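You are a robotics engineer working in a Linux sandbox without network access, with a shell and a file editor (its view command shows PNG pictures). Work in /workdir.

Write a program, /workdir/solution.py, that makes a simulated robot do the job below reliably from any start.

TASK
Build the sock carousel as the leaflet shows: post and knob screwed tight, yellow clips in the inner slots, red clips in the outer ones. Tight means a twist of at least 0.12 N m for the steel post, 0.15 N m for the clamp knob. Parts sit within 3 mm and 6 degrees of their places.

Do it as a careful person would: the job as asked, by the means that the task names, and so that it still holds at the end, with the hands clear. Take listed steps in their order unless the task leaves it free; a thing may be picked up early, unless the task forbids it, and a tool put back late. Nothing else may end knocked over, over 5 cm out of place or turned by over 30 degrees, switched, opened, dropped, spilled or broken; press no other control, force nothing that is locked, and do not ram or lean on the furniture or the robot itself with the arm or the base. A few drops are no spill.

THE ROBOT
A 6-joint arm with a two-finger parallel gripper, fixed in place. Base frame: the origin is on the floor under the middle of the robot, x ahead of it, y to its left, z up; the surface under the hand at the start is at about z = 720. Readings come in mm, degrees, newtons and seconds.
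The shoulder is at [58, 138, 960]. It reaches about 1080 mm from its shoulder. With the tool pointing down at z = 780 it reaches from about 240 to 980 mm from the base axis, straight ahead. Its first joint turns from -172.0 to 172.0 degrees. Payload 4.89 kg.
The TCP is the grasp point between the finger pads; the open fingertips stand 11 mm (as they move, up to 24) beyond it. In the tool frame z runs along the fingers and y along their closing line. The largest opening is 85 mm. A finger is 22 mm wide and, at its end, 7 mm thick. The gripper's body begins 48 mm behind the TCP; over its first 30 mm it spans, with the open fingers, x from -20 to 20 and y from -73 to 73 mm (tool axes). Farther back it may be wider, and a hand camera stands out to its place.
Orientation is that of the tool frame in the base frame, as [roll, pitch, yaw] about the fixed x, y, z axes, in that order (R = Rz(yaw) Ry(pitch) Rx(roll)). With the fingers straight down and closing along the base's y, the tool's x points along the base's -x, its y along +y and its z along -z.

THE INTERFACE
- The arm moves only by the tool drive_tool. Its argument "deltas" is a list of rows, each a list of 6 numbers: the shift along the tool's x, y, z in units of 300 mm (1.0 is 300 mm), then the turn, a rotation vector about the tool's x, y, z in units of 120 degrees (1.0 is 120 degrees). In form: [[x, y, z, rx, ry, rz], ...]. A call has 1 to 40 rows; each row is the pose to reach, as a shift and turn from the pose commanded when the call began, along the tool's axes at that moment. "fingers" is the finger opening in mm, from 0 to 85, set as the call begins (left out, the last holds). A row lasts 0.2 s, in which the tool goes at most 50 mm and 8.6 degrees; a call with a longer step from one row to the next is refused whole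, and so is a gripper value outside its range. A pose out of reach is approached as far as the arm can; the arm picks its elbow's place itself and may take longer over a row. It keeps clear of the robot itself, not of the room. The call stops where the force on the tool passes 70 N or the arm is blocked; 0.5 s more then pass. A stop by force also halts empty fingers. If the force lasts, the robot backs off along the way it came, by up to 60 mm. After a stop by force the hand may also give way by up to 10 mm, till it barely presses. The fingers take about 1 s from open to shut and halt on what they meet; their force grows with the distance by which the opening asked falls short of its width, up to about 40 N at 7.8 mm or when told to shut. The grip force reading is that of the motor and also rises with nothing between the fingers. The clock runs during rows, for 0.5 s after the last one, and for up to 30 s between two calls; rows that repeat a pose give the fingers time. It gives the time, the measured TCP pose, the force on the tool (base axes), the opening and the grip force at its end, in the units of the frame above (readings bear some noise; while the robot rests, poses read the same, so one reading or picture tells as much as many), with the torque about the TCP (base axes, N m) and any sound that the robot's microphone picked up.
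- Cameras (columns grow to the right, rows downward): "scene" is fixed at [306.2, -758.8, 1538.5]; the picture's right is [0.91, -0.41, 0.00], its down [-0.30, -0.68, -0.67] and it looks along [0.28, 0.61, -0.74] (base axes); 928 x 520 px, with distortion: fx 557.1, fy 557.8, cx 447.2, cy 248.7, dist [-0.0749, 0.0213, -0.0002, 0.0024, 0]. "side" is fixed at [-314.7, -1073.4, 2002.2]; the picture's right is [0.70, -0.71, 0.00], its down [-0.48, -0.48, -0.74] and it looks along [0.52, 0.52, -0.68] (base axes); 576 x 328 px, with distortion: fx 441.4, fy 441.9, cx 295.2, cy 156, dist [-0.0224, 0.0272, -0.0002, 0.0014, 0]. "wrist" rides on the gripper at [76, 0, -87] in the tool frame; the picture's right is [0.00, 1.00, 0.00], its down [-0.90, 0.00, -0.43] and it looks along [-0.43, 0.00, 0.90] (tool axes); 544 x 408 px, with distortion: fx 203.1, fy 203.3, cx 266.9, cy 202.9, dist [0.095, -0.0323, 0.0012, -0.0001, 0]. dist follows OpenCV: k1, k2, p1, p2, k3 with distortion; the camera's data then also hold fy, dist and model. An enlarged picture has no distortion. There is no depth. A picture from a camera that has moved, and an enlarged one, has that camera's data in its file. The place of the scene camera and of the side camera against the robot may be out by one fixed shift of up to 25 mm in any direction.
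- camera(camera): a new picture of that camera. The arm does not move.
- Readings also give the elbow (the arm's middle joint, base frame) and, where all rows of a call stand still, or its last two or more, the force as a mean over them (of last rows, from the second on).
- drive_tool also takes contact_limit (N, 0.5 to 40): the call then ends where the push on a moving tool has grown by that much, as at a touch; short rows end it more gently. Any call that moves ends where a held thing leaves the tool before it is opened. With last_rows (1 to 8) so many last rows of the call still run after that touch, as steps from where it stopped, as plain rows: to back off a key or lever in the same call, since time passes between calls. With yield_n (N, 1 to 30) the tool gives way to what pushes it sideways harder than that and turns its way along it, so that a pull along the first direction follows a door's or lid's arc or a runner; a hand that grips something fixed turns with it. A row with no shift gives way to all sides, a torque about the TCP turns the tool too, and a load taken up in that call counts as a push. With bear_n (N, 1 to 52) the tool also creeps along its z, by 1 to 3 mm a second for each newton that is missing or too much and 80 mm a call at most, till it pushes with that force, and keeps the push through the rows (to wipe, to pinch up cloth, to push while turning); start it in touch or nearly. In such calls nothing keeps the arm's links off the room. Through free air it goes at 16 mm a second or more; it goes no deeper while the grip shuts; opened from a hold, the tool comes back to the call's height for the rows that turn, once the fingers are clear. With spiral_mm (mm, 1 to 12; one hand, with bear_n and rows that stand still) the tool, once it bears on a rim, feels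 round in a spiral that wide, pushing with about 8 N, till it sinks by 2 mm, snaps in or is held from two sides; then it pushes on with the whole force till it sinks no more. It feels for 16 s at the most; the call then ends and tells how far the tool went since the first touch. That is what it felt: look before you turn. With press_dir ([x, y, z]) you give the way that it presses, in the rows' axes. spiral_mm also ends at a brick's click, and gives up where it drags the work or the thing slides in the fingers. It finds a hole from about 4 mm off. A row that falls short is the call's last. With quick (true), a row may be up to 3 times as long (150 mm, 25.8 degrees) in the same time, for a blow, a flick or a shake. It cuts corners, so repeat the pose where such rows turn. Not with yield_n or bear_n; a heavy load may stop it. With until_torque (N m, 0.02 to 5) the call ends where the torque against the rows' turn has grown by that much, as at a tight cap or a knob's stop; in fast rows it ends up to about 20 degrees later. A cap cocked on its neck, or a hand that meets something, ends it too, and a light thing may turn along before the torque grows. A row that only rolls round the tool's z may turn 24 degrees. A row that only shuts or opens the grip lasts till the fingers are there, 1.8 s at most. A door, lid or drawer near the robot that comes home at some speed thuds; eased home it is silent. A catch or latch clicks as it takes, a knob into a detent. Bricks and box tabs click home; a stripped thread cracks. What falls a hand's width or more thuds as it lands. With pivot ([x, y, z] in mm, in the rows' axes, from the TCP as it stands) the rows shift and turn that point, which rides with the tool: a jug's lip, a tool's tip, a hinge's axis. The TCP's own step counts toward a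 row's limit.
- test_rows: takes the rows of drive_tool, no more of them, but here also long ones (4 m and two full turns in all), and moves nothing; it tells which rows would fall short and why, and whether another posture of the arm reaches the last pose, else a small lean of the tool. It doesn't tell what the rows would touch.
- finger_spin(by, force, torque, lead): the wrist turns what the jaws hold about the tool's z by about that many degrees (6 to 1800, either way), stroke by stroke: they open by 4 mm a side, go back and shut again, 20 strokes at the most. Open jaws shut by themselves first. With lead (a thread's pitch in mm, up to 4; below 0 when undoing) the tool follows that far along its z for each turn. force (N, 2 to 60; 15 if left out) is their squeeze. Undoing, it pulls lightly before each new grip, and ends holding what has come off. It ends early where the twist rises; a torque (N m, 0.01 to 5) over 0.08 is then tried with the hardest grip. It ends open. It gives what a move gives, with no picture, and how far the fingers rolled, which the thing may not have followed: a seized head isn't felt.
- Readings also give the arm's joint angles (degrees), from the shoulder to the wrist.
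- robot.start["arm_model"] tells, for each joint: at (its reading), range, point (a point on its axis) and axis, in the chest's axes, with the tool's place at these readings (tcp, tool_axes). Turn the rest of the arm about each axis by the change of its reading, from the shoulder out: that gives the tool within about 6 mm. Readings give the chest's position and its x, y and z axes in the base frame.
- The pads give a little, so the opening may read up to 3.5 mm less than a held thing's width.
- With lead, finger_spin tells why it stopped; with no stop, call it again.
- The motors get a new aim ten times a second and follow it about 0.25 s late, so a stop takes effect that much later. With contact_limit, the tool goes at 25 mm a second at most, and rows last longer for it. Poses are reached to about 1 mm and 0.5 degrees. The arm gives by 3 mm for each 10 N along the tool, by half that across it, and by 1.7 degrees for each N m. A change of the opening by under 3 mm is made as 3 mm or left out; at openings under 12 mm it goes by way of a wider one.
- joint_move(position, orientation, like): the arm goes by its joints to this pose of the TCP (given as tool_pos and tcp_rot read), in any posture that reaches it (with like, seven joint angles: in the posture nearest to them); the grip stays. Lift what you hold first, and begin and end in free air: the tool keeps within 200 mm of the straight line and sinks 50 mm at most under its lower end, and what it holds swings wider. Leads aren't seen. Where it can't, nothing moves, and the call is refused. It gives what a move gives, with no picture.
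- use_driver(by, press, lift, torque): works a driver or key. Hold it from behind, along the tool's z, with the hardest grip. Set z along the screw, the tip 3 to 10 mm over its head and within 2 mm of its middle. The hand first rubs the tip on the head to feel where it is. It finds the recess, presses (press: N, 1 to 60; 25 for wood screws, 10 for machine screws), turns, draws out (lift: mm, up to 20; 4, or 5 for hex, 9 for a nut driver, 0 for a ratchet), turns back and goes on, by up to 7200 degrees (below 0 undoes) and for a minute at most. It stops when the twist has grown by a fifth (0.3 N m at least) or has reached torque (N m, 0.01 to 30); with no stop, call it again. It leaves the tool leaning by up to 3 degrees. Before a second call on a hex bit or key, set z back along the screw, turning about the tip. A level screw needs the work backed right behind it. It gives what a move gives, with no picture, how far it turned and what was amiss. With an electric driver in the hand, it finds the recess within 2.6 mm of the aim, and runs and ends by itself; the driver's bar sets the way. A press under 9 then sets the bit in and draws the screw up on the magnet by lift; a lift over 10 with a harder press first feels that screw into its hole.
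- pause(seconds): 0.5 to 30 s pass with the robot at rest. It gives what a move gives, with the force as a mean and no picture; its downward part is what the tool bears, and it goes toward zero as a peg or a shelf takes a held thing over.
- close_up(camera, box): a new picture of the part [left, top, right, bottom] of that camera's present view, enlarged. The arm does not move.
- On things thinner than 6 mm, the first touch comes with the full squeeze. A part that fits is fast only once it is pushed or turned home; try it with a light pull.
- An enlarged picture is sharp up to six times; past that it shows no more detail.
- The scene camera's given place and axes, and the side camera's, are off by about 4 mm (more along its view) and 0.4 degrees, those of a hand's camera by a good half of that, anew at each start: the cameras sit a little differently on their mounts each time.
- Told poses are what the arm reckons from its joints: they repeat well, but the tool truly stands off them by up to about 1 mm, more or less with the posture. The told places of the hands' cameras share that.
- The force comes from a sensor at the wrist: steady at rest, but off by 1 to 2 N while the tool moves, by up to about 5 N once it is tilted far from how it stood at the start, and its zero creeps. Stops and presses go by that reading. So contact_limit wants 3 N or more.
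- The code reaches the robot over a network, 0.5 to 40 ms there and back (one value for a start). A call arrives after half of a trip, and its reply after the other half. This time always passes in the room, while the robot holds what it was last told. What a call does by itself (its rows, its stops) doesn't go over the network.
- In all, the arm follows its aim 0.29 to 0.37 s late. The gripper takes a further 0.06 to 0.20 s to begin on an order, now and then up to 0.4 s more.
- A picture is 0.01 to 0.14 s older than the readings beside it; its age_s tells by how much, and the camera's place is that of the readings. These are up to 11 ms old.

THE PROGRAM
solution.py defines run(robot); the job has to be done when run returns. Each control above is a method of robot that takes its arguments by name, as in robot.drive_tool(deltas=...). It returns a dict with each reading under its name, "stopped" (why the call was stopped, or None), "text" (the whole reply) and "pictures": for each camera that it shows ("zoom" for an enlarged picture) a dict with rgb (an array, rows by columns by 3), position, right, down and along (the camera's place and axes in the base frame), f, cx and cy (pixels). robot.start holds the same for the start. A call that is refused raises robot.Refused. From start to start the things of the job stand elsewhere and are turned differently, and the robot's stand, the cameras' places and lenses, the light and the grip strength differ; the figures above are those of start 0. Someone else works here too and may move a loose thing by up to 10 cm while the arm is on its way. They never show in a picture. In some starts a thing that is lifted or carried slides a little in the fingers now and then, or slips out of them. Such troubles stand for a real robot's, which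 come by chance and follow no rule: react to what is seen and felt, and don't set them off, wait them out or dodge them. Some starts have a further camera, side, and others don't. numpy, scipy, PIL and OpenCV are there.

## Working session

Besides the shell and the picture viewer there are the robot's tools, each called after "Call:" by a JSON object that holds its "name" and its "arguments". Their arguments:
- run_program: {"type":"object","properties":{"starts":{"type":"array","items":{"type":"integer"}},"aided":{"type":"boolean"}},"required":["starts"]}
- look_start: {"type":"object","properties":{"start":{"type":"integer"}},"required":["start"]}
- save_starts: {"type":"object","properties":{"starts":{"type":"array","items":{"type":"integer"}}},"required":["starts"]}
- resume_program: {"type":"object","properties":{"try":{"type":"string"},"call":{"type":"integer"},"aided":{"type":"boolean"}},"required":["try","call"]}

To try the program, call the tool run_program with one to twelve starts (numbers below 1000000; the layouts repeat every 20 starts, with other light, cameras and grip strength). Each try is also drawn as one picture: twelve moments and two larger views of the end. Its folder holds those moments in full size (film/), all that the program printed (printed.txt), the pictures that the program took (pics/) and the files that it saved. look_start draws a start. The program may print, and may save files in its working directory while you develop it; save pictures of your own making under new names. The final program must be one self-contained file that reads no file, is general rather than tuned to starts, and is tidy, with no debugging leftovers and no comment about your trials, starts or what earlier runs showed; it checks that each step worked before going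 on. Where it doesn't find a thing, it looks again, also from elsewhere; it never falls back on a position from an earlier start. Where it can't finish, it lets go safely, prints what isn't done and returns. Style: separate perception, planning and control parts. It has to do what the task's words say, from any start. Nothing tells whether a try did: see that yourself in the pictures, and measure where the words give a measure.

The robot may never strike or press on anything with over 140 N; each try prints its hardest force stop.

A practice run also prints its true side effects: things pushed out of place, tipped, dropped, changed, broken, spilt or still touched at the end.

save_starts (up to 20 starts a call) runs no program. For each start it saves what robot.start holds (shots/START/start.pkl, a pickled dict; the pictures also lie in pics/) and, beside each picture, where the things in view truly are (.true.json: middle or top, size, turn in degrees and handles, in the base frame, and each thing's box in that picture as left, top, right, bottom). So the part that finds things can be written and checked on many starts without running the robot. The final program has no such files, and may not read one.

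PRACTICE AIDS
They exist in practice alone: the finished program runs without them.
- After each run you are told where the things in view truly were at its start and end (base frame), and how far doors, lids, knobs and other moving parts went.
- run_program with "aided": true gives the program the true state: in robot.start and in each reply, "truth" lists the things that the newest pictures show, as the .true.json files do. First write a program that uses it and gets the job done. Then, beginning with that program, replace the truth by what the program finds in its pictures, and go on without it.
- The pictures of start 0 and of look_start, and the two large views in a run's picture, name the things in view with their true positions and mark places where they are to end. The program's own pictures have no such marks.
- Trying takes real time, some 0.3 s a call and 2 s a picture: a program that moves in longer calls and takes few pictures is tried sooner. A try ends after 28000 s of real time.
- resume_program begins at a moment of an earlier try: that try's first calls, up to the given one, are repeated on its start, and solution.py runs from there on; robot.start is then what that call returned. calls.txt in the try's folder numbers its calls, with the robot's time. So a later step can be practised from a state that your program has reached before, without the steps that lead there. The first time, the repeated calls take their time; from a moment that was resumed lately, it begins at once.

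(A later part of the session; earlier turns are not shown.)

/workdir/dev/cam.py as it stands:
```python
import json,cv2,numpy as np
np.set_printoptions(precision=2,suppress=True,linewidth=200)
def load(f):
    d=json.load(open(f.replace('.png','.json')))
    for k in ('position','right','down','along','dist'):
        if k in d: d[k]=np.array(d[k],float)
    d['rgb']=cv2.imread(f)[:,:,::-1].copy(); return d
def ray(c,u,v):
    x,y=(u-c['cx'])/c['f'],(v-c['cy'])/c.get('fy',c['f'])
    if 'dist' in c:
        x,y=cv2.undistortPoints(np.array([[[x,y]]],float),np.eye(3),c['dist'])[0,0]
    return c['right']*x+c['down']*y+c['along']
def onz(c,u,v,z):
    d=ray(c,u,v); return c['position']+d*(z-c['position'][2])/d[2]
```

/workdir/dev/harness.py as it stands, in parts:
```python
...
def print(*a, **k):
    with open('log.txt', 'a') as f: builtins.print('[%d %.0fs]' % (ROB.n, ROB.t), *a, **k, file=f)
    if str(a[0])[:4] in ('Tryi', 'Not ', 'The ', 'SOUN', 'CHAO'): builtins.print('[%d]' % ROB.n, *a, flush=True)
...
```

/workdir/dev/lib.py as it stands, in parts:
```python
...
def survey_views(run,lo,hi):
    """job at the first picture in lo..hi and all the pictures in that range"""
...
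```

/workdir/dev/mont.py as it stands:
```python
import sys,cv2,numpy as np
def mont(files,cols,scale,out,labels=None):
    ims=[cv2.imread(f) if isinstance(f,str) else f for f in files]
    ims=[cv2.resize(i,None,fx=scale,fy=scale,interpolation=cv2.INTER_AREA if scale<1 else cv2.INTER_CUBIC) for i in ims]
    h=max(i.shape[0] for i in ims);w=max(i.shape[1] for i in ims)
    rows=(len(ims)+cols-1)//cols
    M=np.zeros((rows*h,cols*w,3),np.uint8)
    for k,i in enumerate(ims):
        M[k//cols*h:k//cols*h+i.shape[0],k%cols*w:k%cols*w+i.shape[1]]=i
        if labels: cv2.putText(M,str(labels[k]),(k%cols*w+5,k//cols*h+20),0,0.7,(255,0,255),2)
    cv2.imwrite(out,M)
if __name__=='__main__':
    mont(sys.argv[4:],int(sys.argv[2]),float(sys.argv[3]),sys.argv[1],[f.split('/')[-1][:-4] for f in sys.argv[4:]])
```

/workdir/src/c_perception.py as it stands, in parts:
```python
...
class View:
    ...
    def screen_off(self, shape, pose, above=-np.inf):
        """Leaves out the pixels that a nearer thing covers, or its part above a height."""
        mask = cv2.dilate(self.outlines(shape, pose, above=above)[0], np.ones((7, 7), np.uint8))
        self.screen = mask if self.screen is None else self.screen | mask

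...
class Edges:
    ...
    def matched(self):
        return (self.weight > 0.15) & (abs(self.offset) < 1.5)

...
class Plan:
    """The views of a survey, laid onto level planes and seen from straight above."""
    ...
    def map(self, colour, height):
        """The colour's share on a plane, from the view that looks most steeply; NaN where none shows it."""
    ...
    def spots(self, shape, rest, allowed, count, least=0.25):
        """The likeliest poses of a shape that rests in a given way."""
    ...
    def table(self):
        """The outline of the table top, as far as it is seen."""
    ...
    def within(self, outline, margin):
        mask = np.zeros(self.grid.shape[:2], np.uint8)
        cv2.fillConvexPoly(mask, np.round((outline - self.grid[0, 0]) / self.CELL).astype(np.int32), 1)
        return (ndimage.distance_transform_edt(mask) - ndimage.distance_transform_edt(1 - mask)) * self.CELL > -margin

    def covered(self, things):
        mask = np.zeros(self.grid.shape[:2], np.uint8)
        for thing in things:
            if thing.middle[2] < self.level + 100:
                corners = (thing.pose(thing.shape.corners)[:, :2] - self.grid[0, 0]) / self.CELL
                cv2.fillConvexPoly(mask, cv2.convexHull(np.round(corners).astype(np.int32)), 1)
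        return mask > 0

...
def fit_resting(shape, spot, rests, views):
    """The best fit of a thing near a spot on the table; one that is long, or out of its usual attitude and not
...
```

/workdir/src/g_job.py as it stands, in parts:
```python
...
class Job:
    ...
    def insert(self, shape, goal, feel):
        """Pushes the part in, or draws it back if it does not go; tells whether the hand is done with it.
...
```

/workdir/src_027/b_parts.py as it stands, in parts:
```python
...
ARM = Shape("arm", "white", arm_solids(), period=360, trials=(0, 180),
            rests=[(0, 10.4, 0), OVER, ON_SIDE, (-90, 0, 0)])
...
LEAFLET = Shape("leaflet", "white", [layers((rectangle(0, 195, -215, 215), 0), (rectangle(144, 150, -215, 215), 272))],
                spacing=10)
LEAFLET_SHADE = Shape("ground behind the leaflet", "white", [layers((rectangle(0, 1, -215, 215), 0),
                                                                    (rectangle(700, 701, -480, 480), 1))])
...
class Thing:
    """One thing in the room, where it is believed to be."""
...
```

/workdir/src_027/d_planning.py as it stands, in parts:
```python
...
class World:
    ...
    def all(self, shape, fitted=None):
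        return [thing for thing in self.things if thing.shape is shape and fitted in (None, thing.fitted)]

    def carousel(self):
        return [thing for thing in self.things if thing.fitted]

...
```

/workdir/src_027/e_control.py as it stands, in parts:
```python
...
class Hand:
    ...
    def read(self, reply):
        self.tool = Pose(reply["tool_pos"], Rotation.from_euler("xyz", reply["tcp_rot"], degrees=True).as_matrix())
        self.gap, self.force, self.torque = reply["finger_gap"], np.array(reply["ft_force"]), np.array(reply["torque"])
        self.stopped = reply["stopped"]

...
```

```bash
cd /workdir && cat src/g_job.py
```

```text
# ======================================================================================
# The job
# ======================================================================================
Joint = collections.namedtuple("Joint", "bearer rise thread play aside push")
Joint.__doc__ = """How a part goes in: on what, how deep, how much of that is thread, how far short it may come to
rest, how far to one side it waits while its place is looked at, and the force that ends the push."""
JOINTS = {POST: Joint(FOOT, 12, 5, 8, 35, 5), HUB: Joint(POST, 64, 0, 3, 38, 8), ARM: Joint(HUB, 26, 0, 3.5, 20, 3.5),
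          COVER: Joint(POST, 22, 0, 3.5, 36, 6), KNOB: Joint(COVER, 12, 7.5, 10, 25, 5),
          YELLOW_CLIP: Joint(ARM, 64, 0, 3, 14, 5), RED_CLIP: Joint(ARM, 64, 0, 3, 14, 5)}
TIGHT, AMPLE = {POST: 0.12, KNOB: 0.15}, 0.29       # N m: the twist that is asked for, and the one aimed at
TAPS = sorted(itertools.product(1.6 * np.arange(-2, 4), (0, 1.6, -1.6)),     # spots at which an arm's peg is tried
              key=lambda spot: np.hypot(spot[0] - 0.6, 1.5 * spot[1]))
STROKE = 162.0                                      # the last joint turns from minus to plus this angle


class Job:
    """The steps of the leaflet, each checked before the next."""
    MOST_IN_A_ROW, MOST_TROUBLES = 7, 30

    def __init__(self, robot):
        self.hand, self.world = Hand(robot, Lens()), World(Reach(robot.start))
        self.mover = Mover(self.hand, self.world)
        self.scout = Scout(self.mover)
        self.tight, self.inspected = set(), False

    def steps_left(self):
        """What is still to be done, as names and calls."""
        steps = [] if self.world.all(FOOT) else [("find the parts", self.scout.first_survey)]
        for shape, count in PARTS.items():
            missing = count - len(self.world.all(shape, fitted=True))
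            steps += missing * [(f"fit the {shape.name}", functools.partial(self.fit_part, shape))]
            if shape in (POST, KNOB) and shape not in self.tight:
                steps.append((f"screw the {shape.name} tight", functools.partial(self.screw, shape)))
        return steps + ([] if self.inspected else [("check the carousel", self.inspect)])

    def work(self):
        """Takes the steps in turn; after a trouble it looks the table over and tries again."""
        in_a_row = troubles = 0
        while self.steps_left() and in_a_row < self.MOST_IN_A_ROW and troubles < self.MOST_TROUBLES:
            try:
                if in_a_row and self.world.all(FOOT):
                    self.recover(in_a_row)
                self.steps_left()[0][1]()
                in_a_row = 0
            except Trouble as trouble:
                in_a_row, troubles = in_a_row + 1, troubles + 1
                print(f"Trying again, since {trouble}.")

    def recover(self, in_a_row):
        """Finds everything anew; a part that is not on the table may be in its place after all."""
        if in_a_row > 2:
            self.mover.rise()
        if self.mover.holds() and in_a_row > 1:
            self.put_down()
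        self.scout.survey()
        shape = next((shape for shape in PARTS if len(self.world.all(shape, fitted=True)) < PARTS[shape]), None)
        if shape and not self.mover.held and (in_a_row > 2 or len(self.world.all(shape)) < PARTS[shape]):
            places = {tuple(goal.p.round()): goal for goal in self.goals(shape)}
            for goal in places.values():
                self.accept(shape, goal)

    def inspect(self):
        amiss = self.scout.inspect()
        for thing in amiss:
            self.world.things.remove(thing)
        if amiss:
            raise Trouble(f"a {amiss[0].shape.name} is no longer in its place")
        self.inspected = True

    def finish(self):
        """Leaves the hand empty and clear of everything, and tells how the job stands."""
        with contextlib.suppress(Trouble):
            if self.mover.holds():
                self.put_down()
        with contextlib.suppress(Trouble):
            self.mover.withdraw()
        left = collections.Counter(name for name, _ in self.steps_left())
        print("Not done: " + ", ".join(f"{name} ({count})" for name, count in left.items()) if left
              else "The carousel is built.")

    # ---------------------------------------------------------------- fitting one part
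    def goals(self, shape):
        """The poses in which a part can go onto the carousel as it stands."""
        world = self.world
        if shape is ARM:
            goals = [world.all(HUB, fitted=True)[0].pose @ pocket for pocket in POCKETS]
        elif shape in CLIP_SLOTS:
            goals = [arm.pose @ upright(CLIP_SLOTS[shape] * X, turn)
                     for arm in world.all(ARM, fitted=True) for turn in (0, 180)]
        else:
            bearer = (world.all(POST, fitted=True) or world.all(FOOT))[0]
            axis = bearer.pose(bearer.shape.corners[:, 2].max() * Z) * (1, 1, 0)
            height = world.level + {POST: POST_SEAT, HUB: HUB_SEAT, COVER: COVER_SEAT, KNOB: KNOB_SEAT}[shape]
            ahead = world.reach.roll(Pose(axis + height * Z, pointing_down(0)))
            goals = [upright(axis + height * Z, ahead + yaw) for yaw in range(0, 360, shape.period or 15)]
        taken = [thing.pose.p for thing in world.all(shape, fitted=True)]
        return [goal for goal in goals if all(np.linalg.norm(goal.p - p) > 11 for p in taken)]

    def fit_part(self, shape):
        world = self.world
        if shape is POST and not self.mover.held:
            self.make_room([])
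            for thing in world.all(COVER) + world.all(KNOB):
                if world.is_overshadowed(thing) and self.pick_up(thing):
                    self.put_down(world.spare_pose(thing, self.mover.in_hand, self.mover.grip.width))
        for _ in range(5):
            route = None if self.mover.held else self.fetch(shape)
            if route and not route.final:
                self.put_down(route.goal)
            elif self.mover.grip.fits and self.seat(shape):
                return
            else:
                self.put_down()
        raise Trouble(f"the {shape.name} can't be gripped the right way")

    def fetch(self, shape):
        """Picks up a loose part by a grip that suits its next stop; looks closer or makes room if there is none."""
        foot = self.world.all(FOOT)[0]
        loose = sorted(self.world.all(shape, fitted=False),
                       key=lambda thing: np.linalg.norm(thing.marks - foot.middle, axis=1).min())
        for remedy, anyhow in ((None, False), (self.scout.sight_all, False), (self.make_room, False), (None, True)):
            if remedy:
                remedy(loose)
            for thing in loose:
                if route := self.pick_up(thing, anyhow):
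                    return route
        raise Trouble(f"no {shape.name} can be picked up")

    def pick_up(self, thing, anyhow=False):
        """Gives the route for which the thing is now held, or None if there is none."""
        world, mover, views = self.world, self.mover, []
        for _ in range(4):
            planned = thing.pose
            route = world.route(thing, self.goals(thing.shape), JOINTS[thing.shape].rise, anyhow)
            if route is None:
                break
            mover.travel(planned @ route.grip.tool @ Pose(-HOVER * Z), route.opening)
            views = self.scout.sight(thing, views)
            tool = thing.pose @ route.grip.tool
            if (max(tool.apart(planned @ route.grip.tool)) < 7
                    and world.obstacles(thing).clearance(tool, route.opening) > 0):
                mover.take(thing, route.grip, tool)
                world.things.remove(thing)
                if thing.shape is POST:
                    world.doubted.append(Thing(POST, thing.pose))
                self.hand.move(self.hand.tool.shifted(LIFT * Z), step=20)
                mover.check_hold()
                self.scout.sight_in_hand()
                return route
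        return None

    def put_down(self, planned=None):
        """Sets the thing in hand down as planned or, failing that, as its grip allows."""
        hand, mover, world, thing = self.hand, self.mover, self.world, self.mover.held
        pose = planned and world.fitting([planned], mover.in_hand, mover.grip.width, 0)
        if pose is None:
            world.shunned.append((thing.shape, mover.grip))
            pose = world.spare_pose(thing, mover.in_hand, mover.grip.width)
        if pose is None:
            raise Trouble(f"there is no place to set the {thing.shape.name} down")
        mover.travel(pose.shifted(40 * Z) @ mover.in_hand.inv())
        self.scout.sight_in_hand()
        hand.move(pose.shifted(12 * Z) @ mover.in_hand.inv())
        hand.move(pose.shifted(-2.5 * Z) @ mover.in_hand.inv(), step=2, contact_limit=3)
        mover.check_hold()
        thing.pose = mover.held_pose
        mover.let_go()
        world.things.append(thing)

    def seat(self, shape):
        """Puts the part in hand into its place, lets go and checks it; False if its grip does not allow that."""
        for attempt in range(4):
            goal = self.line_up(shape)
            if goal is None:
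                return False
            if self.insert(shape, goal, feel=shape.is_round or shape in CLIP_SLOTS and attempt > 0):
                self.mover.let_go()
                if not self.accept(shape, goal):
                    raise Trouble(f"the {shape.name} is not seen in its place")
                return True
        raise Trouble(f"the {shape.name} does not go in")

    def line_up(self, shape):
        """Holds the part beside its place and measures both in one picture; gives its goal as it is seen."""
        world, mover, joint, goal = self.world, self.mover, JOINTS[shape], None
        for _ in range(3):
            believed = mover.in_hand
            goal = world.fitting(self.goals(shape), believed, mover.grip.width, joint.rise)
            if goal is None:
                break
            bearer = min(world.all(joint.bearer, fitted=True), key=lambda thing: np.linalg.norm(thing.middle - goal.p))
            mouth = goal((joint.rise + shape.corners[:, 2].min()) * Z)
            marks = bearer.cloud[np.linalg.norm(bearer.cloud - mouth, axis=1) < 35]
            marks = bearer.marks if shape is POST else marks
            above = goal @ Pose((joint.rise + 24) * Z) @ believed.inv()
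            beside = world.waiting_pose(above, joint.aside, marks, shape, believed, self.hand.gap)
            if beside is None:
                return None
            mover.travel(beside)
            self.scout.sight_joint(bearer, marks)
            goal = min(self.goals(shape), key=lambda other: sum(other.apart(goal)))
            if max(believed.apart(mover.in_hand)) < 5:
                break
        return goal

    def insert(self, shape, goal, feel):
        """Pushes the part in, or draws it back if it does not go; tells whether the hand is done with it.

        An arm would swing in the fingers if it were rubbed about on the hub, so its peg taps for the pocket.
        """
        hand, mover, joint, axis = self.hand, self.mover, JOINTS[shape], goal.R[:, 2]
        plane = axes_from(axis, np.cross(axis, hand.tool.R[:, 0]))

        def tool_at(height, spot=(0, 0)):
            return goal.shifted(plane @ (*spot, height)) @ mover.in_hand.inv()

        def short():
            return (mover.held_pose.p - goal.p) @ axis

        def is_at_mouth():
            return mover.holds() and abs(short() - joint.rise) < 5

        def press(spot):
            ends = [hand.tool.shifted(2.5 * axis * is_at_mouth())]
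            ends += [tool_at(height, spot) for height in (joint.rise + 3, joint.rise - 4, -2)]
            legs = [hand.line(end, step, start) for start, end, step in zip(ends, ends[1:], (3, 1, 5))]
            hand.follow(sum(legs, ends[:1]) + ends[-1:], contact_limit=joint.push)

        hand.move(tool_at(joint.rise + 14), tool_at(joint.rise + 9), step=15)
        for number, spot in enumerate(TAPS if shape is ARM else TAPS[:1]):
            if is_at_mouth() if number else mover.holds():
                press(spot)
        if mover.holds() and joint.play < short() < joint.rise - 5:
            hand.move(hand.tool.shifted(-(short() + 3) * axis), step=3, contact_limit=10, yield_n=2)
        elif feel and is_at_mouth() and joint.play < short():
            hand.feel_in(-axis, 3, 9)
        if not mover.holds():
            return True
        is_in = -8 < short() < joint.play
        if is_in and shape is ARM:
            is_in = (self.scout.sight_in_hand(floor=goal.p[2] - 9) and short() < joint.play + 3
                     and np.linalg.norm((mover.held_pose.p - goal.p)[:2]) < 8)
        if not is_in:
            hand.move(hand.tool.shifted((joint.rise + 24 - short()) * axis), step=15)
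        return is_in or not mover.holds()

    def accept(self, shape, goal):
        """Takes a part as fitted if it is seen at its goal; tells whether it is."""
        thing = Thing(shape, goal.shifted(JOINTS[shape].thread * Z))
        self.world.things.append(thing)
        try:
            fit = self.scout.confirm(thing)
        finally:
            self.world.things.remove(thing)
        if fit is not None:
            thing.fitted, thing.pose = True, upright(goal.p, fit.pose.yaw) if shape is ARM else thing.pose
            self.world.things.append(thing)
            if shape is HUB:
                self.scout.find_turn([self.hand.view(thing.marks)])
        return fit is not None

    # ---------------------------------------------------------------- screwing
    def screw(self, shape):
        """Runs the post or the knob down its thread, stroke by stroke, and tightens it."""
        hand, mover, reach = self.hand, self.mover, self.world.reach
        thing = self.world.all(shape, fitted=True)[0]
        width, height = (22, POST_LENGTH + PALM + 2) if shape is POST else (33, 3.5 + finger_tip(33))
        seat, opening = self.world.level + (POST_SEAT if shape is POST else KNOB_SEAT), width + 9
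        axes = reach.rolled(Pose(thing.pose.p + height * Z, pointing_down(0)), -STROKE).R
        mover.travel(Pose(thing.pose.p + (height + 55) * Z, axes), opening)
        self.scout.sight_crest()
        hand.move(Pose(thing.pose.p + (height + 45) * Z, axes), Pose(thing.pose.p + height * Z, axes), step=5,
                  contact_limit=4)
        for _ in range(14):
            if abs(hand.set_fingers(0) - width) > 3:
                break
            before, left = reach.roll(hand.tool), max(thing.pose.p[2] - seat, 0)
            sink = min(THREAD_LEAD * (STROKE - before) / 360, left)
            met = not hand.roll(STROKE - before, sink, 23 if left > 3.5 else 12, until_torque=0.13)
            sink *= (reach.roll(hand.tool) - before) / (STROKE - before)
            if met and left - sink > 3.5:
                hand.roll(-STROKE - reach.roll(hand.tool), -sink)
                continue
            thing.pose = thing.pose.shifted(-sink * Z)
            hand.set_fingers(opening)
            if (met or left - sink < 0.1) and self.tighten(opening) > TIGHT[shape] + 0.03:
                self.tight.add(shape)
                break
            hand.roll(-STROKE - reach.roll(hand.tool))
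        hand.set_fingers(opening)
        mover.back_off()
        if shape not in self.tight:
            raise Trouble(f"the {shape.name} does not come tight")
        thing.pose.p[2] = seat
        if shape is KNOB:
            self.scout.find_carousel_again()

    def tighten(self, opening):
        """Turns on in small steps from a fresh grip; gives the greatest twist before the fingers slid or stopped."""
        hand, most = self.hand, 0.0
        if self.world.reach.roll(hand.tool) > 90:
            hand.roll(-108)
        rest = hand.torque[2]
        hand.set_fingers(0)
        for step in range(14):
            most = max(most, hand.torque[2] - rest) if hand.roll(4, step=2, until_torque=AMPLE) else AMPLE
            if most >= AMPLE or step > 2 and most < 0.07:
                break
        hand.set_fingers(opening)
        return most

    # ---------------------------------------------------------------- moving the carousel
    def make_room(self, wanted):
        """Carries the carousel to where it is out of the wanted things' way, if there is a better place."""
        for _ in range(3):
            site, over = self.world.better_site(wanted) or (None, 0)
            route = None if site is None else self.world.carrying_route(site)
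            if route is None or not self.carry(route, site, over):
                break

    def carry(self, route, site, over):
        """Lifts the carousel to a site, or lets the bare foot skim the table; tells whether it came along at all."""
        world, mover, hand, handle = self.world, self.mover, self.hand, self.world.handle()
        mover.travel(handle.pose @ route.grip.tool @ Pose(-HOVER * Z), route.opening)
        self.scout.sight_crest()
        laden, skims = hand.force[2] - 8, handle.shape is FOOT and not over
        mover.take(handle, route.grip, handle.pose @ route.grip.tool)
        start, up, shift = hand.tool, (8 if skims else over + 14) * Z, (site - world.all(FOOT)[0].pose.p) * (1, 1, 0)
        if hand.move(start.shifted(up), step=4) and hand.force[2] < laden:
            hand.move(start.shifted(up + shift), step=5, contact_limit=15 if skims else 4)
        if hand.force[2] < laden:
            hand.move(hand.tool.shifted((start.p - hand.tool.p) * Z - 10 * Z), step=3, contact_limit=12)
        moved = (hand.tool.p - start.p) * (1, 1, 0)
        world.move_carousel(Pose(moved))
        mover.let_go()
        self.scout.find_carousel_again()
        return np.linalg.norm(moved) > 5


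def run(robot):
    job = Job(robot)
    try:
        job.work()
    finally:
        job.finish()
```

View /tmp/m2.png

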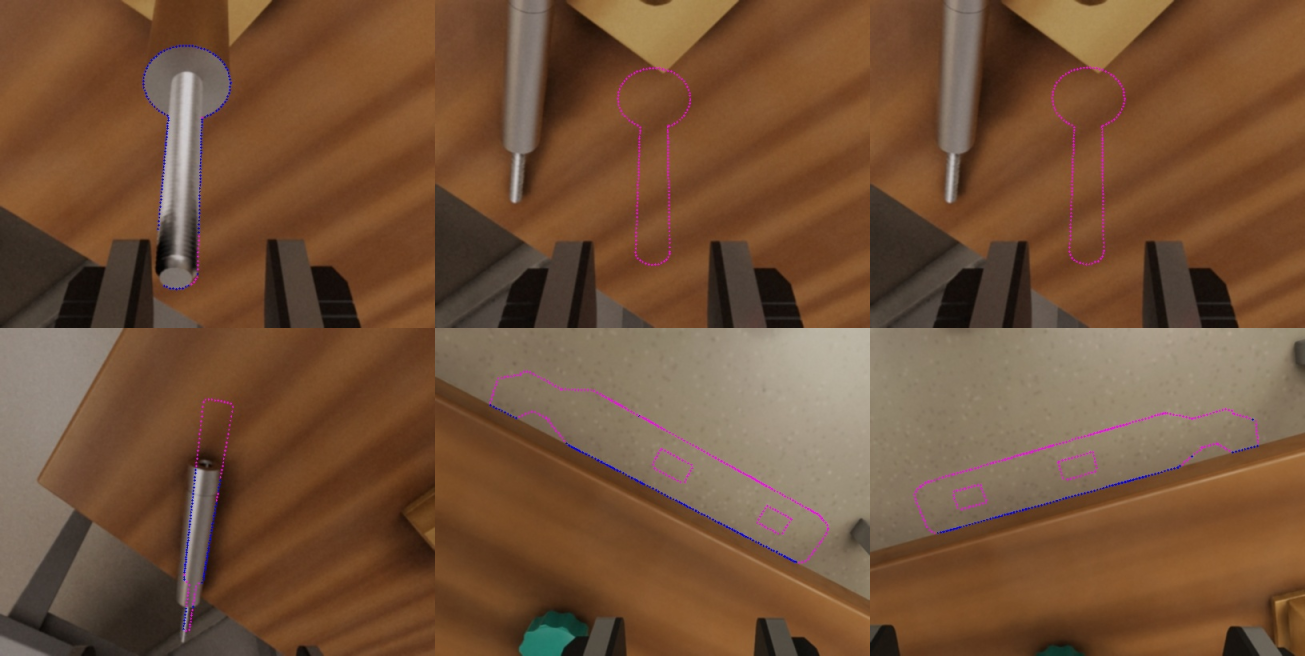

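```bash
cd /workdir && ls runs | tail -12; cat dev/lib.py; cat dev/lg.sh; cat dev/harness.py; cat exp/chaos2.py
```

```text
027_start98
027_start99
028_start109
029_start109
030_start120
030_start122
030_start123
030_start126
030_start127
030_start130
030_start133
030_start138
import glob,sys,json,time,pickle
sys.path.insert(0,'/workdir/dev')
exec(''.join(open(f).read() for f in sorted(glob.glob('/workdir/src/*.py'))))
from cam import load
from mont import mont
np.set_printoptions(precision=2,suppress=True,linewidth=200)
def viewf(f,lens,gap=85):
    d=load(f); v=View(d,lens,Pose(),gap)
    # tool pose is not in the picture's data: put the hand far away unless known
    v.tool=Pose(v.told.p+[0,0,500],pointing_down(0)); return v
def draw(view,edges_list,scale=2,crop=True):
    im=cv2.resize(np.clip(view.smooth,0,255).astype(np.uint8)[:,:,::-1],None,fx=scale,fy=scale,interpolation=cv2.INTER_CUBIC)
    P=[]
    for e in edges_list:
        for p,m in zip(e.pixels,e.matched):
            cv2.circle(im,tuple(np.round(((p+.5)*scale-.5)*16).astype(int)),int(10*scale),(255,0,0) if m else (255,0,255),-1,shift=4)
        P+=list(e.pixels)
    if crop and len(P):
        P=np.array(P);lo=np.maximum(P.min(0)*scale-25,0).astype(int);hi=(P.max(0)*scale+25).astype(int); im=im[lo[1]:hi[1],lo[0]:hi[0]]
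    return im
def picfile(run,call):
    d=glob.glob(f'/workdir/runs/{run}*')[0]
    calls=[int(l.split()[0]) for l in open(d+'/calls.txt') if 'close_up' in l]
    fs=sorted(glob.glob(d+'/pics/*zoom.png'),key=lambda f:int(f.split('/')[-1].split('_')[0]))
    return dict(zip(calls[::-1],fs[::-1]))[call]
def viewc(run,call,lens,gap=85):
    v=viewf(picfile(run,call),lens,gap); v.tool=v.told@HAND_CAMERA.inv(); return v
SHAPES={k:v for k,v in list(globals().items()) if isinstance(v,Shape)}
class OldGrip:
    def __new__(c,*a): return Grip(*a)
class Un(pickle.Unpickler):
    def persistent_load(s,k): return None if k=='ROB' else OldGrip if k=='cls:Grip' else globals()[k[4:]] if k.startswith('cls:') else SHAPES[k]
def ck(run,call=None):
    fs=sorted(glob.glob(glob.glob(f'/workdir/runs/{run}*')[0]+'/ck*.pkl'))
    fs=[f for f in fs if call is None or int(f[-8:-4])<=call]
    return Un(open(fs[-1],'rb')).load()
def snap(run,call):
    """the job as it stood at a picture, and that picture"""
    d=glob.glob(f'/workdir/runs/{run}*')[0]; job=ck(run,call); f=open(d+'/snap.pkl','rb')
    while True:
        n,p,R,gap,held,things=pickle.load(f)
        if n==call: break
    job.hand.tool,job.hand.gap=Pose(p,R),gap; job.world.things=[]
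    for k,a,b,fitted in things: t=Thing(SHAPES[k],Pose(a,b)); t.fitted=fitted; job.world.things.append(t)
    job.mover.held=held and Thing(SHAPES[held[0]],Pose()); job.mover.in_hand=held and Pose(*held[1:])
    v=viewf(picfile(run,call),job.hand.lens,gap); v.tool=job.hand.tool
    return job,v
def survey_views(run,lo,hi):
    """job at the first picture in lo..hi and all the pictures in that range"""
    d=glob.glob(f'/workdir/runs/{run}*')[0]
    calls=[int(l.split()[0]) for l in open(d+'/calls.txt') if 'close_up' in l]; calls=[c for c in calls if lo<=c<=hi]
    job=snap(run,calls[0])[0]; views=[]
    for c in calls:
        v=snap(run,c)[1]; v.lens=job.hand.lens; views.append(v)
    return job,views
#!/bin/bash
# lg.sh run lo hi
awk -F'[][ ]' -v lo=$2 -v hi=$3 '$2>=lo && $2<=hi' /workdir/runs/$1*/log.txt | grep -v "stop: stopped in row" | sed -E 's/ +/ /g; s/^\[([0-9]+) [0-9]+s\]/\1/; s/\[ /[/g; s/ \]/]/g; s/ tries 1$//' | cut -c1-${4:-140}


# ---- dev harness (not in the final build)
import pickle, time, os, sys, builtins
np.set_printoptions(precision=2, suppress=True, linewidth=220)
SHAPES = {k: v for k, v in list(globals().items()) if isinstance(v, Shape)}
class Counting:
    def __init__(s, robot, n=0): s._r = robot; s.start = robot.start; s.Refused = robot.Refused; s.n = n; s.t = robot.start.get('time_s', 0); s.last = robot.start
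    def __getattr__(s, k):
        f = getattr(s._r, k)
        def call(**kw):
            s.n += 1; r = f(**kw)
            if 'time_s' in r: s.t = r['time_s']; s.last = r
            if r.get('stopped'): print('   stop:', r['stopped'][:22] if 'as was asked' in r['stopped'] or 'amount asked' in r['stopped'] else r['stopped'][:200])
            for line in r.get('text', '').split('\n'):
                if any(w in line.lower() for w in ('sound', 'heard', 'thud', 'click', 'crack', 'microph')): print('SOUND', line[:120])
            return r
        return call
ROB = None
def print(*a, **k):
    with open('log.txt', 'a') as f: builtins.print('[%d %.0fs]' % (ROB.n, ROB.t), *a, **k, file=f)
    if str(a[0])[:4] in ('Tryi', 'Not ', 'The ', 'SOUN', 'CHAO'): builtins.print('[%d]' % ROB.n, *a, flush=True)
def fp(p): return '%s yaw %.1f tilt %.1f' % (p.p.round(1), p.yaw, p.tilt)
_fit = Fit.__init__; FITS = []; COUNT = [0]
def _fit_init(self, shape, guess, *a, **k):
    _fit(self, shape, guess, *a, **k); self.guess = guess; COUNT[0] += 1
Fit.__init__ = _fit_init
def overlay(name, fits):
    v = fits[-1].views[-1]; im = np.clip(v.smooth, 0, 255).astype(np.uint8)[:, :, ::-1].copy()
    for f in fits:
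        if f.views[-1] is v:
            e = f.found[-1]
            for p, m in zip(e.pixels, e.matched): cv2.circle(im, tuple(np.round(p * 16).astype(int)), 14, (255, 0, 0) if m else (255, 0, 255), -1, shift=4)
    cv2.imwrite('o%04d_%s.jpg' % (ROB.n, name), im)
def note(x, name, before, tries):
    d = before.inv() @ x.pose; c = x.shape.centre
    print('  ', name, x.shape.name, 'sup %.2f n%d' % (x.support, x.seen), 'shift', (x.pose(c) - before(c)).round(1), 'turn', (before.R @ rotation_vector(d.R)).round(1), 'tries', tries)
    FITS[:] = [y for y in FITS if y.views[-1] is x.views[-1]] + [x]
    overlay(name, FITS) if len(FITS) == 1 else overlay(FITS[0].label, FITS)
    x.label = name
QUIET = [0]
_held = fit_held
def fit_held(shape, guess, view, floor):
    COUNT[0] = 0; x = _held(shape, guess, view, floor); note(x, 'held', guess, COUNT[0]); return x
_loose = fit_loose
_anyhow = fit_anyhow
def fit_anyhow(first, views, level):
    COUNT[0] = 0; x = _anyhow(first, views, level); FITS.clear(); note(x, 'anyhow', first.pose, COUNT[0]); overlay('anyside', [Fit(x.shape, x.pose, views[:1], (.1,) * 6, reach=1, floor=x.floor)]); return x
def fit_loose(thing, views):
    COUNT[0] = 0; x = _loose(thing, views)
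    if not QUIET[0]: note(x, 'loose', thing.pose, COUNT[0])
    elif x.support < 0.6: print('   again', thing.shape.name, fp(thing.pose), 'sup %.2f n%d' % (x.support, x.seen))
    return x
_fitted = Scout.sight_fitted
def sight_fitted(self, view, thing, slack, least=0.35):
    COUNT[0] = 0; x = _fitted(self, view, thing, slack, least); note(x or _fitted(self, view, thing, slack, -1) or Fit(thing.look, thing.pose, [view], slack), 'fitted' if x else 'UNSEEN', thing.pose, COUNT[0]); return x
Scout.sight_fitted = sight_fitted
_turn = Scout.find_turn
def find_turn(self, views):
    h = self.world.all(HUB, fitted=True); y = h[0].pose.yaw if h else 0; r = _turn(self, views)
    if h: print('   find_turn', r, round(wrap(h[0].pose.yaw - y), 1))
    return r
Scout.find_turn = find_turn
_wait = World.waiting_pose
def wait(self, tool, aside, *a):
    r = _wait(self, tool, aside, *a)
    if r is None: print('   WAIT none, lean %.0f' % (180 - tool.tilt)); return r
    d = r.p - tool.p
    if abs(np.linalg.norm(d) - aside) > 1: print('   WAIT shifted', d, 'lean %.0f' % (180 - r.tilt))
    return r
World.waiting_pose = wait
_roll = Hand.roll
def roll(self, angle, *a, **k):
    R = self.tool.R; r = _roll(self, angle, *a, **k)
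    if 'until_torque' in k and angle > 5: print('   roll asked %.0f' % angle, 'off by %.1f' % wrap(rotation_vector(R.T @ self.tool.R)[2] - angle), 'ran' if r else 'MET after %.1f' % (rotation_vector(R.T @ self.tool.R)[2] % 360), 'T', self.torque, 'F', self.force)
    return r
Hand.roll = roll
_tighten = Job.tighten
def tighten(self, o):
    n = ROB.n; r = _tighten(self, o); print('   TIGHTEN %.2f' % r, 'calls', ROB.n - n); return r
Job.tighten = tighten
_take = Mover.take
def take(self, *a):
    _take(self, *a)
    if self.held.shape is POST: print('   GRIPFORCE', ROB.last['finger_force'])
Mover.take = take
_carry = Job.carry
def carry(self, route, site, over):
    print('   CARRY', self.world.all(FOOT)[0].pose.p, '->', site, 'over', round(over), self.world.handle().shape.name); r = _carry(self, route, site, over); print('   carried to', self.world.all(FOOT)[0].pose.p); return r
Job.carry = carry
_route = World.route
def route(self, thing, goals, rise, *a):
    t = time.process_time(); r = _route(self, thing, goals, rise, *a)
    if r is None: print('   route', thing.shape.name, fp(thing.pose), None, '%.1fs' % (time.process_time() - t))
    else:
        a, b = thing.pose @ r.grip.tool, r.goal @ r.grip.tool
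        print('   route', thing.shape.name, fp(thing.pose), 'cost %.1f' % r.cost, 'at', r.grip.tool.p.round(), 'lean %.0f/%.0f j6 %.0f/%.0f' % (180 - a.tilt, 180 - b.tilt, self.reach.roll(a), self.reach.roll(b)), 'open', r.opening, '' if r.final else 'VIA ' + fp(r.goal), '%.1fs' % (time.process_time() - t))
    return r
World.route = route
_move = Hand.follow
def move(self, goals, **k):
    r = _move(self, goals, **k)
    if 'contact_limit' in k or os.environ.get('ALLMOVES'): print('   move err', self.tool.p - goals[-1].p, 'F', self.force, 'gap', self.gap)
    return r
Hand.follow = move
_feel = Hand.feel_in
def feel(self, *a):
    p = self.tool.p; _feel(self, *a); print('   SPIRAL', self.tool.p - p, self.force, ROB.last['text'][:200].replace('\n', ' '))
Hand.feel_in = feel
_stock = Scout.take_stock
def stock(self, *a, **k):
    t = time.process_time(); old = list(self.world.things); QUIET[0] = 1; r = _stock(self, *a, **k); QUIET[0] = 0
    print('   stock', r, dict(collections.Counter(t.shape.name for t in self.world.loose())), '%.1fs' % (time.process_time() - t), 'level %.1f' % self.world.level)
    if any(t.shape in PARTS for t in old):
        for x in self.world.loose():
            if x not in old: print('     new', x.shape.name, fp(x.pose))
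    return r
Scout.take_stock = stock
class Pk(pickle.Pickler):
    def persistent_id(s, o):
        if isinstance(o, Shape): return next(k for k, v in SHAPES.items() if v is o)
        if o is ROB: return 'ROB'
        if isinstance(o, type) and o.__name__ in globals() and globals()[o.__name__] is o: return 'cls:' + o.__name__
class OldGrip:
    def __new__(c, *a): return Grip(*a)
class Un(pickle.Unpickler):
    def persistent_load(s, k): return ROB if k == 'ROB' else OldGrip if k == 'cls:Grip' else globals()[k[4:]] if k.startswith('cls:') else SHAPES[k]
JOB = [None]; _box = Hand.view_box
def view_box(self, *a):
    v = _box(self, *a); j = JOB[0]; nm = lambda s: next(k for k, x in SHAPES.items() if x is s); m = j.mover
    with open('snap.pkl', 'ab') as f: pickle.dump((ROB.n, self.tool.p, self.tool.R, self.gap, m.held and (nm(m.held.shape), m.in_hand.p, m.in_hand.R), [(nm(t.shape), t.pose.p, t.pose.R, t.fitted) for t in j.world.things]), f)
    return v
Hand.view_box = view_box
_next = Job.steps_left; SAVED = set(); LAST = [None]
def steps_left(self):
    JOB[0] = self
    if ROB.n not in SAVED:
        SAVED.add(ROB.n); self.hand.camera = {k: (v if k != 'rgb' else np.zeros(v.shape[:2] + (0,))) for k, v in self.hand.camera.items()}
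        with open('ck%04d.pkl' % ROB.n, 'wb') as f: Pk(f).dump(self)
    r = _next(self)
    if r and (len(r) != LAST[0]): LAST[0] = len(r); print('STEP', r[0][0])
    if r and STOP and STOP in r[0][0]: return []
    return r
Job.steps_left = steps_left
_travel = Mover.travel; CHAOS = {}; RNG = [None]
def travel(self, goal, opening=None):
    # dev only: drop the thing in hand on purpose, to practise the recovery
    if self.held and CHAOS.get(self.held.shape.name, [0, 0])[0] > 0:
        if RNG[0] is None: RNG[0] = np.random.default_rng(int(abs(self.hand.tool.p[0]) * 1000))
        c = CHAOS[self.held.shape.name]
        if RNG[0].random() < c[1]:
            c[0] -= 1
            legs = self.world.obstacles().way(self.hand.tool, goal, self.hand.gap, self.load); poses = sum(legs, [])
            k = int(RNG[0].random() * len(poses)) + 1; left = k; part = []
            for leg in legs:
                if left > 0: part.append(leg[:left]); left -= len(leg)
            self.hand.along(part); print('CHAOS drop', self.held.shape.name, 'share %.2f' % (k / len(poses)), 'at', self.held_pose.p.round())
            self.hand.set_fingers(self.grip.width + 6); self.hand.set_fingers(0); self.check_hold()
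    return _travel(self, goal, opening)
Mover.travel = travel
_run = run
def run(robot):
    global ROB
    if RESUME:
        ROB = Counting(robot, int(RESUME[-8:-4])); job = Un(open(RESUME, 'rb')).load()
        JOB[0] = job
        if EXPERIMENT: EXPERIMENT(job)
        else: job.work(); job.finish()
    else:
        ROB = Counting(robot); _run(ROB)
CHAOS={'post':[1,0.25],'arm':[2,0.25],'yellow clip':[1,0.12],'red clip':[1,0.12],'hub':[1,0.15],'cover':[1,0.2],'knob':[1,0.15]}
```

```bash
cd /workdir && dev/lg.sh 030_start130 225 300 170 | grep -v "move err" | head -50; grep -c . runs/030_start130/calls.txt; grep close_up runs/030_start130/calls.txt | awk '$1>225 && $1<300 {printf "%s ", $1}'
```

```text
226 held arm sup 0.96 n131 shift [0.6 -0.7 -0.6] turn [-0. -0. 0.]
229 fitted arm sup 0.98 n291 shift [-0.3 -0.5 -4.] turn [3.2 -0.4 -0.1]
229 STEP fit the arm
229 route arm [367.8 -26.5 715.] yaw 90.1 tilt 179.2 None 0.0s
229 route arm [498.4 441.2 756.9] yaw -80.6 tilt 10.8 cost 1.0 at [32. 0. 11.] lean 6/5 j6 108/-70 open 38 0.0s
231 loose arm sup 0.97 n313 shift [-0.1 -0.1 -0.7] turn [-0.1 -0. -0.1]
233 anyhow arm sup 0.95 n569 shift [0.1 -0. -0.4] turn [-0.2 -0.4 -0.1] tries 17
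238 held arm sup 0.97 n173 shift [0.7 0.8 0.4] turn [0.3 0.3 0.1]
240 held arm sup 0.97 n127 shift [2. -0.4 0.2] turn [-0. -0.3 -0.]
240 fitted hub sup 0.88 n111 shift [-0. -0.5 0.4] turn [0.8 0.2 0.]
244 held arm sup 0.89 n148 shift [0.5 0.5 -0.3] turn [0.3 -0.3 -0.]
247 fitted arm sup 0.99 n321 shift [-0.5 0.6 -1.1] turn [-1. 0.7 0.3]
247 STEP fit the arm
247 route arm [367.8 -26.5 715.] yaw 90.1 tilt 179.2 None 0.0s
247 route arm [741.3 434.5 723.7] yaw 97.5 tilt 90.3 cost 11.7 at [51. 0. 6.] lean 30/59 j6 92/-144 open 38 0.0s
249 loose arm sup 0.93 n288 shift [-1.2 0.9 0.8] turn [-0.9 -0.6 0.3]
251 anyhow arm sup 0.95 n503 shift [0. -0.6 -0.3] turn [0.4 0.2 -1.1] tries 17
256 held arm sup 0.96 n99 shift [0.9 -0.5 -0.8] turn [0.5 0.1 0.]
256 WAIT shifted [-39.09 58.07 15.] lean 58
258 held arm sup 0.85 n128 shift [1. 1.4 -0.9] turn [-0.1 -0.1 -0.1]
258 fitted hub sup 0.94 n44 shift [-0.1 0.3 -0.1] turn [-0. 0.5 0.1]
262 held arm sup 0.88 n128 shift [-0.2 0.2 0.1] turn [0.2 0.1 0.]
265 fitted arm sup 0.98 n336 shift [-0.5 0.8 -1.9] turn [-1.5 -0.6 0.5]
265 STEP fit the arm
265 route arm [367.8 -26.5 715.] yaw 90.1 tilt 179.2 None 0.1s
267 loose arm sup 0.28 n438 shift [-7.4 -4.4 -0.] turn [-0.3 -0.4 -0.5] tries 3
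269 anyhow arm sup 0.27 n760 shift [8.3 -7.6 -30.5] turn [0.9 0. 0.2] tries 17
270 Trying again, since the arm is not where it was.
294 find_turn True 0.3
294 stock True {'cover': 1, 'knob': 1, 'yellow clip': 5, 'red clip': 5, 'arm': 1} 7.0s level 719.1
294 new arm [367.6 129.3 712.5] yaw -90.1 tilt 179.6
294 route arm [367.6 129.3 712.5] yaw -90.1 tilt 179.6 None 0.0s
296 loose arm sup 0.28 n423 shift [-7.9 1.8 0.4] turn [-0.2 -1.8 -0.] tries 3
298 anyhow arm sup 0.28 n772 shift [7.2 0. -23.5] turn [-0.1 -0. -0.] tries 17
299 Trying again, since the arm is not where it was.
474
226 229 231 233 238 240 244 247 249 251 256 258 262 265 267 269 272 274 276 278 280 282 284 286 288 290 292 294 296 298 
```

```bash
cd /workdir && cat > /tmp/s1.py <<'E'
import sys; sys.path.insert(0,'/workdir/dev')
exec(open('/workdir/dev/lib.py').read())
job,views=survey_views('030_start130',272,294)
w=job.world
plan=Plan(views,w.level,(760,-100),760)
print(w.table.round())
for view,thing in itertools.product(views,w.carousel()[1:]): view.screen_off(thing.shape,thing.pose)
allowed=plan.within(w.table,8)
for t in w.all(LEAFLET): allowed&=~plan.covered([Thing(LEAFLET_SHADE,t.pose)])
taken=[t for t in w.things if t.shape.colour=='white']
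for rest in ARM.rests:
  for spot in plan.spots(ARM,rest,allowed&~plan.covered(taken),5):
    f=fit_resting(ARM,spot,ARM.rests,views)
    print(round(rest.tilt),spot.p,spot.yaw,'->',f.middle,round(f.pose.tilt),'sup %.2f'%f.support,f.seen,[round(e.lopsidedness,2) for e in f.found],[e.matched.sum() for e in f.found])
m=plan.map('white',30); m=np.nan_to_num(m,nan=0.3)
im=np.dstack([m*255]*3).astype(np.uint8); im[~allowed,2]=128
cv2.imwrite('/tmp/m.png',im[::-1])
E
python3 /tmp/s1.py
```

```text
[[1120.  272.]
 [1118.  525.]
 [1100.  542.]
 [1038.  545.]
 [ 745.  550.]
 [ 725.  550.]
 [ 452.  548.]
 [ 392.  545.]
 [ 378.  530.]
 [ 375.  472.]
 [ 372.  -82.]
 [ 375. -710.]
 [ 378. -725.]
 [ 392. -740.]
 [ 735. -745.]
 [1088. -740.]
 [1115. -712.]
 [1118. -578.]
 [1120.  138.]]
10 [955.   545.   719.14] 0.0 -> [963.99 550.35 760.1 ] 90 sup 0.33 87 [np.float64(0.8)] [np.int64(41)]
10 [375.    47.5  719.14] 89.92847016167076 -> [367.51  58.75 730.06] 180 sup 0.72 170 [np.float64(0.41), np.float64(0.23)] [np.int64(44), np.int64(60)]
10 [370.   155.   719.14] 89.92847016167076 -> [365.29 149.74 751.6 ] 91 sup 0.34 151 [np.float64(0.96)] [np.int64(72)]
10 [ 370.   -180.    719.14] 89.92847016167076 -> [ 361.27 -183.09  726.11] 88 sup 0.33 377 [np.float64(0.96), np.float64(0.93)] [np.int64(116), np.int64(58)]
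10 [ 875.   -330.    719.14] 80.93562314550368 -> [ 892.62 -337.69  731.53] 89 sup 0.54 222 [np.float64(0.61), np.float64(0.61)] [np.int64(50), np.int64(60)]
180 [955.   545.   719.14] 0.0 -> [963.99 550.35 760.1 ] 90 sup 0.33 87 [np.float64(0.8)] [np.int64(41)]
180 [375.    50.   719.14] 89.92847016167076 -> [367.31  58.09 729.41] 180 sup 0.74 167 [np.float64(0.36), np.float64(0.2)] [np.int64(45), np.int64(61)]
180 [370.   152.5  719.14] 89.92847016167076 -> [365.52 149.44 753.27] 91 sup 0.34 150 [np.float64(0.95)] [np.int64(73)]
180 [1122.5  -672.5   719.14] 44.96423508083538 -> [1123.13 -664.67  752.75] 167 sup 0.25 58 [np.float64(0.86)] [np.int64(19)]
180 [1107.5  -640.    719.14] 89.92847016167076 -> [1132.89 -640.67  740.9 ] 178 sup 0.61 118 [np.float64(0.55), np.float64(0.94)] [np.int64(28), np.int64(36)]
90 [617.5   55.   719.14] 152.8783992748403 -> [617.31  54.98 732.24] 90 sup 0.98 279 [np.float64(0.01), np.float64(0.01)] [np.int64(124), np.int64(153)]
90 [365.    70.   719.14] 89.92847016167076 -> [361.26  71.84 723.22] 90 sup 0.78 190 [np.float64(0.34), np.float64(0.87)] [np.int64(69), np.int64(52)]
90 [365.   170.   719.14] 89.92847016167076 -> [369.13 174.98 786.89] 85 sup 0.74 178 [np.float64(0.35)] [np.int64(101)]
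90 [1100.   -637.5   719.14] 89.92847016167076 -> [1132.09 -644.92  741.43] 179 sup 0.69 114 [np.float64(0.49), np.float64(0.94)] [np.int64(29), np.int64(34)]
90 [892.5  -67.5  719.14] 80.93562314550368 -> [897.72 -67.67 734.04] 90 sup 0.27 132 [np.float64(0.82)] [np.int64(60)]
90 [630.    77.5  719.14] 152.8783992748403 -> [629.14  78.13 732.18] 90 sup 0.88 278 [np.float64(0.01), np.float64(0.02)] [np.int64(112), np.int64(135)]
90 [387.5   90.   719.14] 89.92847016167076 -> [387.46  89.62 723.71] 90 sup 0.68 218 [np.float64(0.82), np.float64(0.39)] [np.int64(61), np.int64(63)]
90 [1125.   -632.5   719.14] 89.92847016167076 -> [1134.14 -638.3   739.9 ] 179 sup 0.61 121 [np.float64(0.55), np.float64(0.99)] [np.int64(29), np.int64(35)]
90 [967.5  535.   719.14] 0.0 -> [969.77 529.88 749.94] 90 sup 0.29 89 [np.float64(0.83)] [np.int64(40)]
90 [ 987.5  -735.    719.14] 179.85694032334152 -> [1002.81 -741.92  727.24] 90 sup 0.25 134 [np.float64(0.93), np.float64(0.97)] [np.int64(24), np.int64(29)]
```

```bash
cd /workdir && dev/lg.sh 030_start126 40 150 190 | head -60; sed -n '100,116p' runs/030_start126/calls.txt | cut -c1-150
```

```text
43 carried to [750.6 -180.48 718.55]
43 route cover [617.1 -98. 718.9] yaw 4.2 tilt 0.0 cost 0.9 at [-5. 3. 23.] lean 0/0 j6 2/0 open 70 0.5s
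45 loose cover sup 0.98 n233 shift [-0. 0.6 -0.3] turn [-0.2 -0.1 -0.]
46 move err [0.18 0.07 0.46] F [-0.2 0.1 0.9] gap 69.9
49 held cover sup 0.90 n201 shift [-0.7 -0.6 -1.] turn [-0.2 -0. -0.]
51 held cover sup 0.88 n203 shift [-0.8 0.9 0.3] turn [0.1 0.1 0.]
53 move err [0.41 -0.19 2.21] F [-0.6 0.4 0.8] gap 55.1
56 route knob [624.4 -274.8 719.2] yaw -3.0 tilt 0.0 cost 0.3 at [0. 0. 29.] lean 0/0 j6 1/0 open 47 0.1s
58 loose knob sup 0.92 n182 shift [-0.2 0.4 0.9] turn [0.2 0. 0.9]
60 anyhow knob sup 0.90 n357 shift [-0. 0. 0.1] turn [-0.1 -0.1 0.] tries 22
62 move err [0.06 0.12 0.12] F [0.1 -0.1 1.] gap 47.1
65 held knob sup 0.83 n146 shift [-0.8 -0.9 -0.5] turn [-0.7 -0.6 0.]
67 held knob sup 0.88 n141 shift [-0.9 1. -0.1] turn [0. 0.4 -0.1]
69 move err [0.44 0.24 3.66] F [-0.3 0. 1.5] gap 31.2
72 route post [764.1 -641.7 725.] yaw -0.0 tilt 0.0 cost 3.7 at [-2. 2. 162.] lean 15/15 j6 -6/0 open 22 0.1s
74 loose post's top sup 0.95 n148 shift [0.6 0. -0.5] turn [-0.2 0.1 0.]
75 move err [-0.21 -0.01 -0.11] F [-0.2 0. 0.4] gap 21.7
76 GRIPFORCE 26.5
78 held post sup 0.87 n136 shift [-1.1 -0.3 0.5] turn [0.2 0.2 0.]
79 CHAOS drop post share 0.09 at [748. -630. 826.]
81 Trying again, since the post has left the fingers.
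105 stock True {'hub': 1, 'arm': 5, 'yellow clip': 5, 'red clip': 5, 'cover': 1, 'knob': 1, 'post': 1} 7.1s level 718.7
105 new post [770.6 -638.4 725.3] yaw 0.0 tilt 0.0
105 route post [770.6 -638.4 725.3] yaw 0.0 tilt 0.0 cost 3.8 at [-2. 2. 162.] lean 15/15 j6 -5/0 open 22 0.0s
107 loose post's top sup 0.65 n145 shift [-12.5 -2.3 -0.] turn [0.1 0.2 -0.] tries 2
109 anyhow post's top sup 0.92 n369 shift [-9.9 12.7 26.3] turn [-0.7 -0.6 2.5] tries 4
110 route post [749.4 -629.6 751.6] yaw 2.5 tilt 0.8 cost 2.7 at [-2. 2. 162.] lean 16/15 j6 -9/0 open 22 0.0s
112 loose post's top sup 0.00 n147 shift [0. 0. 0.] turn [0. 0. 0.] tries 2
114 anyhow post's top sup 0.49 n681 shift [-0.2 -0.1 -0.1] turn [0. 0. -0.] tries 4
115 Trying again, since the post is not where it was.
139 stock True {'hub': 1, 'arm': 5, 'yellow clip': 5, 'red clip': 5, 'cover': 1, 'knob': 1, 'post': 1} 9.9s level 718.7
139 new post [575.8 -721. 732.8] yaw 38.3 tilt 86.3
139 route post [575.8 -721. 732.8] yaw 38.3 tilt 86.3 None 0.1s
141 loose lying post's bright stripe sup 0.55 n168 shift [2.3 -3.1 -0.1] turn [-0. -0. -0.9] tries 2
143 anyhow lying post's bright stripe sup 0.54 n309 shift [4.4 -5.5 -0.7] turn [1.4 1.3 0.2] tries 6
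144 Trying again, since the post is not where it was.
146 move err [0.02 0. 0.06] F [0.3 -0.1 -0.6] gap 85.1
100 199.8 s drive_tool
101 199.8 s close_up
102 202.7 s drive_tool
103 202.7 s close_up
104 205.6 s drive_tool
105 205.6 s close_up
106 215.2 s drive_tool
107 215.2 s close_up
108 216.9 s drive_tool
109 216.9 s close_up
110 218.8 s drive_tool
111 220.1 s drive_tool
112 220.2 s close_up
113 222.0 s drive_tool
114 222.0 s close_up
115 223.9 s drive_tool
116 230.4 s drive_tool
```

```bash
cd /workdir && grep -n "CHAOS\|Trying\|CARRY\|carried\|STEP\|SOUND" runs/030_start127/log.txt | cut -c1-160 | head -50
```

```text
1:[0 0s] STEP find the parts
6:[32 67s] STEP fit the post
11:[39 111s] CHAOS drop cover share 0.26 at [ 719. -140.  794.]
12:[41 114s] Trying again, since the cover has left the fingers.
21:[72 171s] CHAOS drop post share 0.80 at [ 717. -226.  849.]
22:[73 173s] SOUND heard: thud
23:[74 174s] Trying again, since the post has left the fingers.
47:[128 280s] STEP screw the post tight
57:[157 353s] STEP fit the hub
67:[171 378s] STEP fit the arm
82:[194 421s] STEP fit the arm
94:[212 451s] STEP fit the arm
106:[230 482s] STEP fit the arm
118:[249 515s] STEP fit the arm
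130:[267 548s] STEP fit the cover
133:[267 548s]    CARRY [ 691.62 -171.12  720.72] -> [750.   225.   719.14] over 30 post
139:[278 577s] Trying again, since the foot is not where it was.
149:[325 664s]    CARRY [726.88  26.91 720.72] -> [660.   -75.   719.14] over 30 post
151:[327 669s] Trying again, since the post is not where it was.
158:[374 752s]    CARRY [723.77  25.93 720.72] -> [645.   -75.   719.14] over 31 post
160:[376 757s] Trying again, since the post is not where it was.
168:[424 843s]    CARRY [723.77  25.93 720.72] -> [645.   -75.   719.14] over 30 post
170:[426 848s] Trying again, since the post is not where it was.
178:[474 936s]    CARRY [723.77  25.93 720.72] -> [645.   -75.   719.14] over 30 post
180:[476 942s] Trying again, since the post is not where it was.
188:[524 1031s]    CARRY [723.77  25.93 720.72] -> [645.   -75.   719.14] over 30 post
190:[526 1036s] Trying again, since the post is not where it was.
198:[574 1125s]    CARRY [723.77  25.93 720.72] -> [645.   -75.   719.14] over 30 post
200:[576 1130s] Trying again, since the post is not where it was.
```

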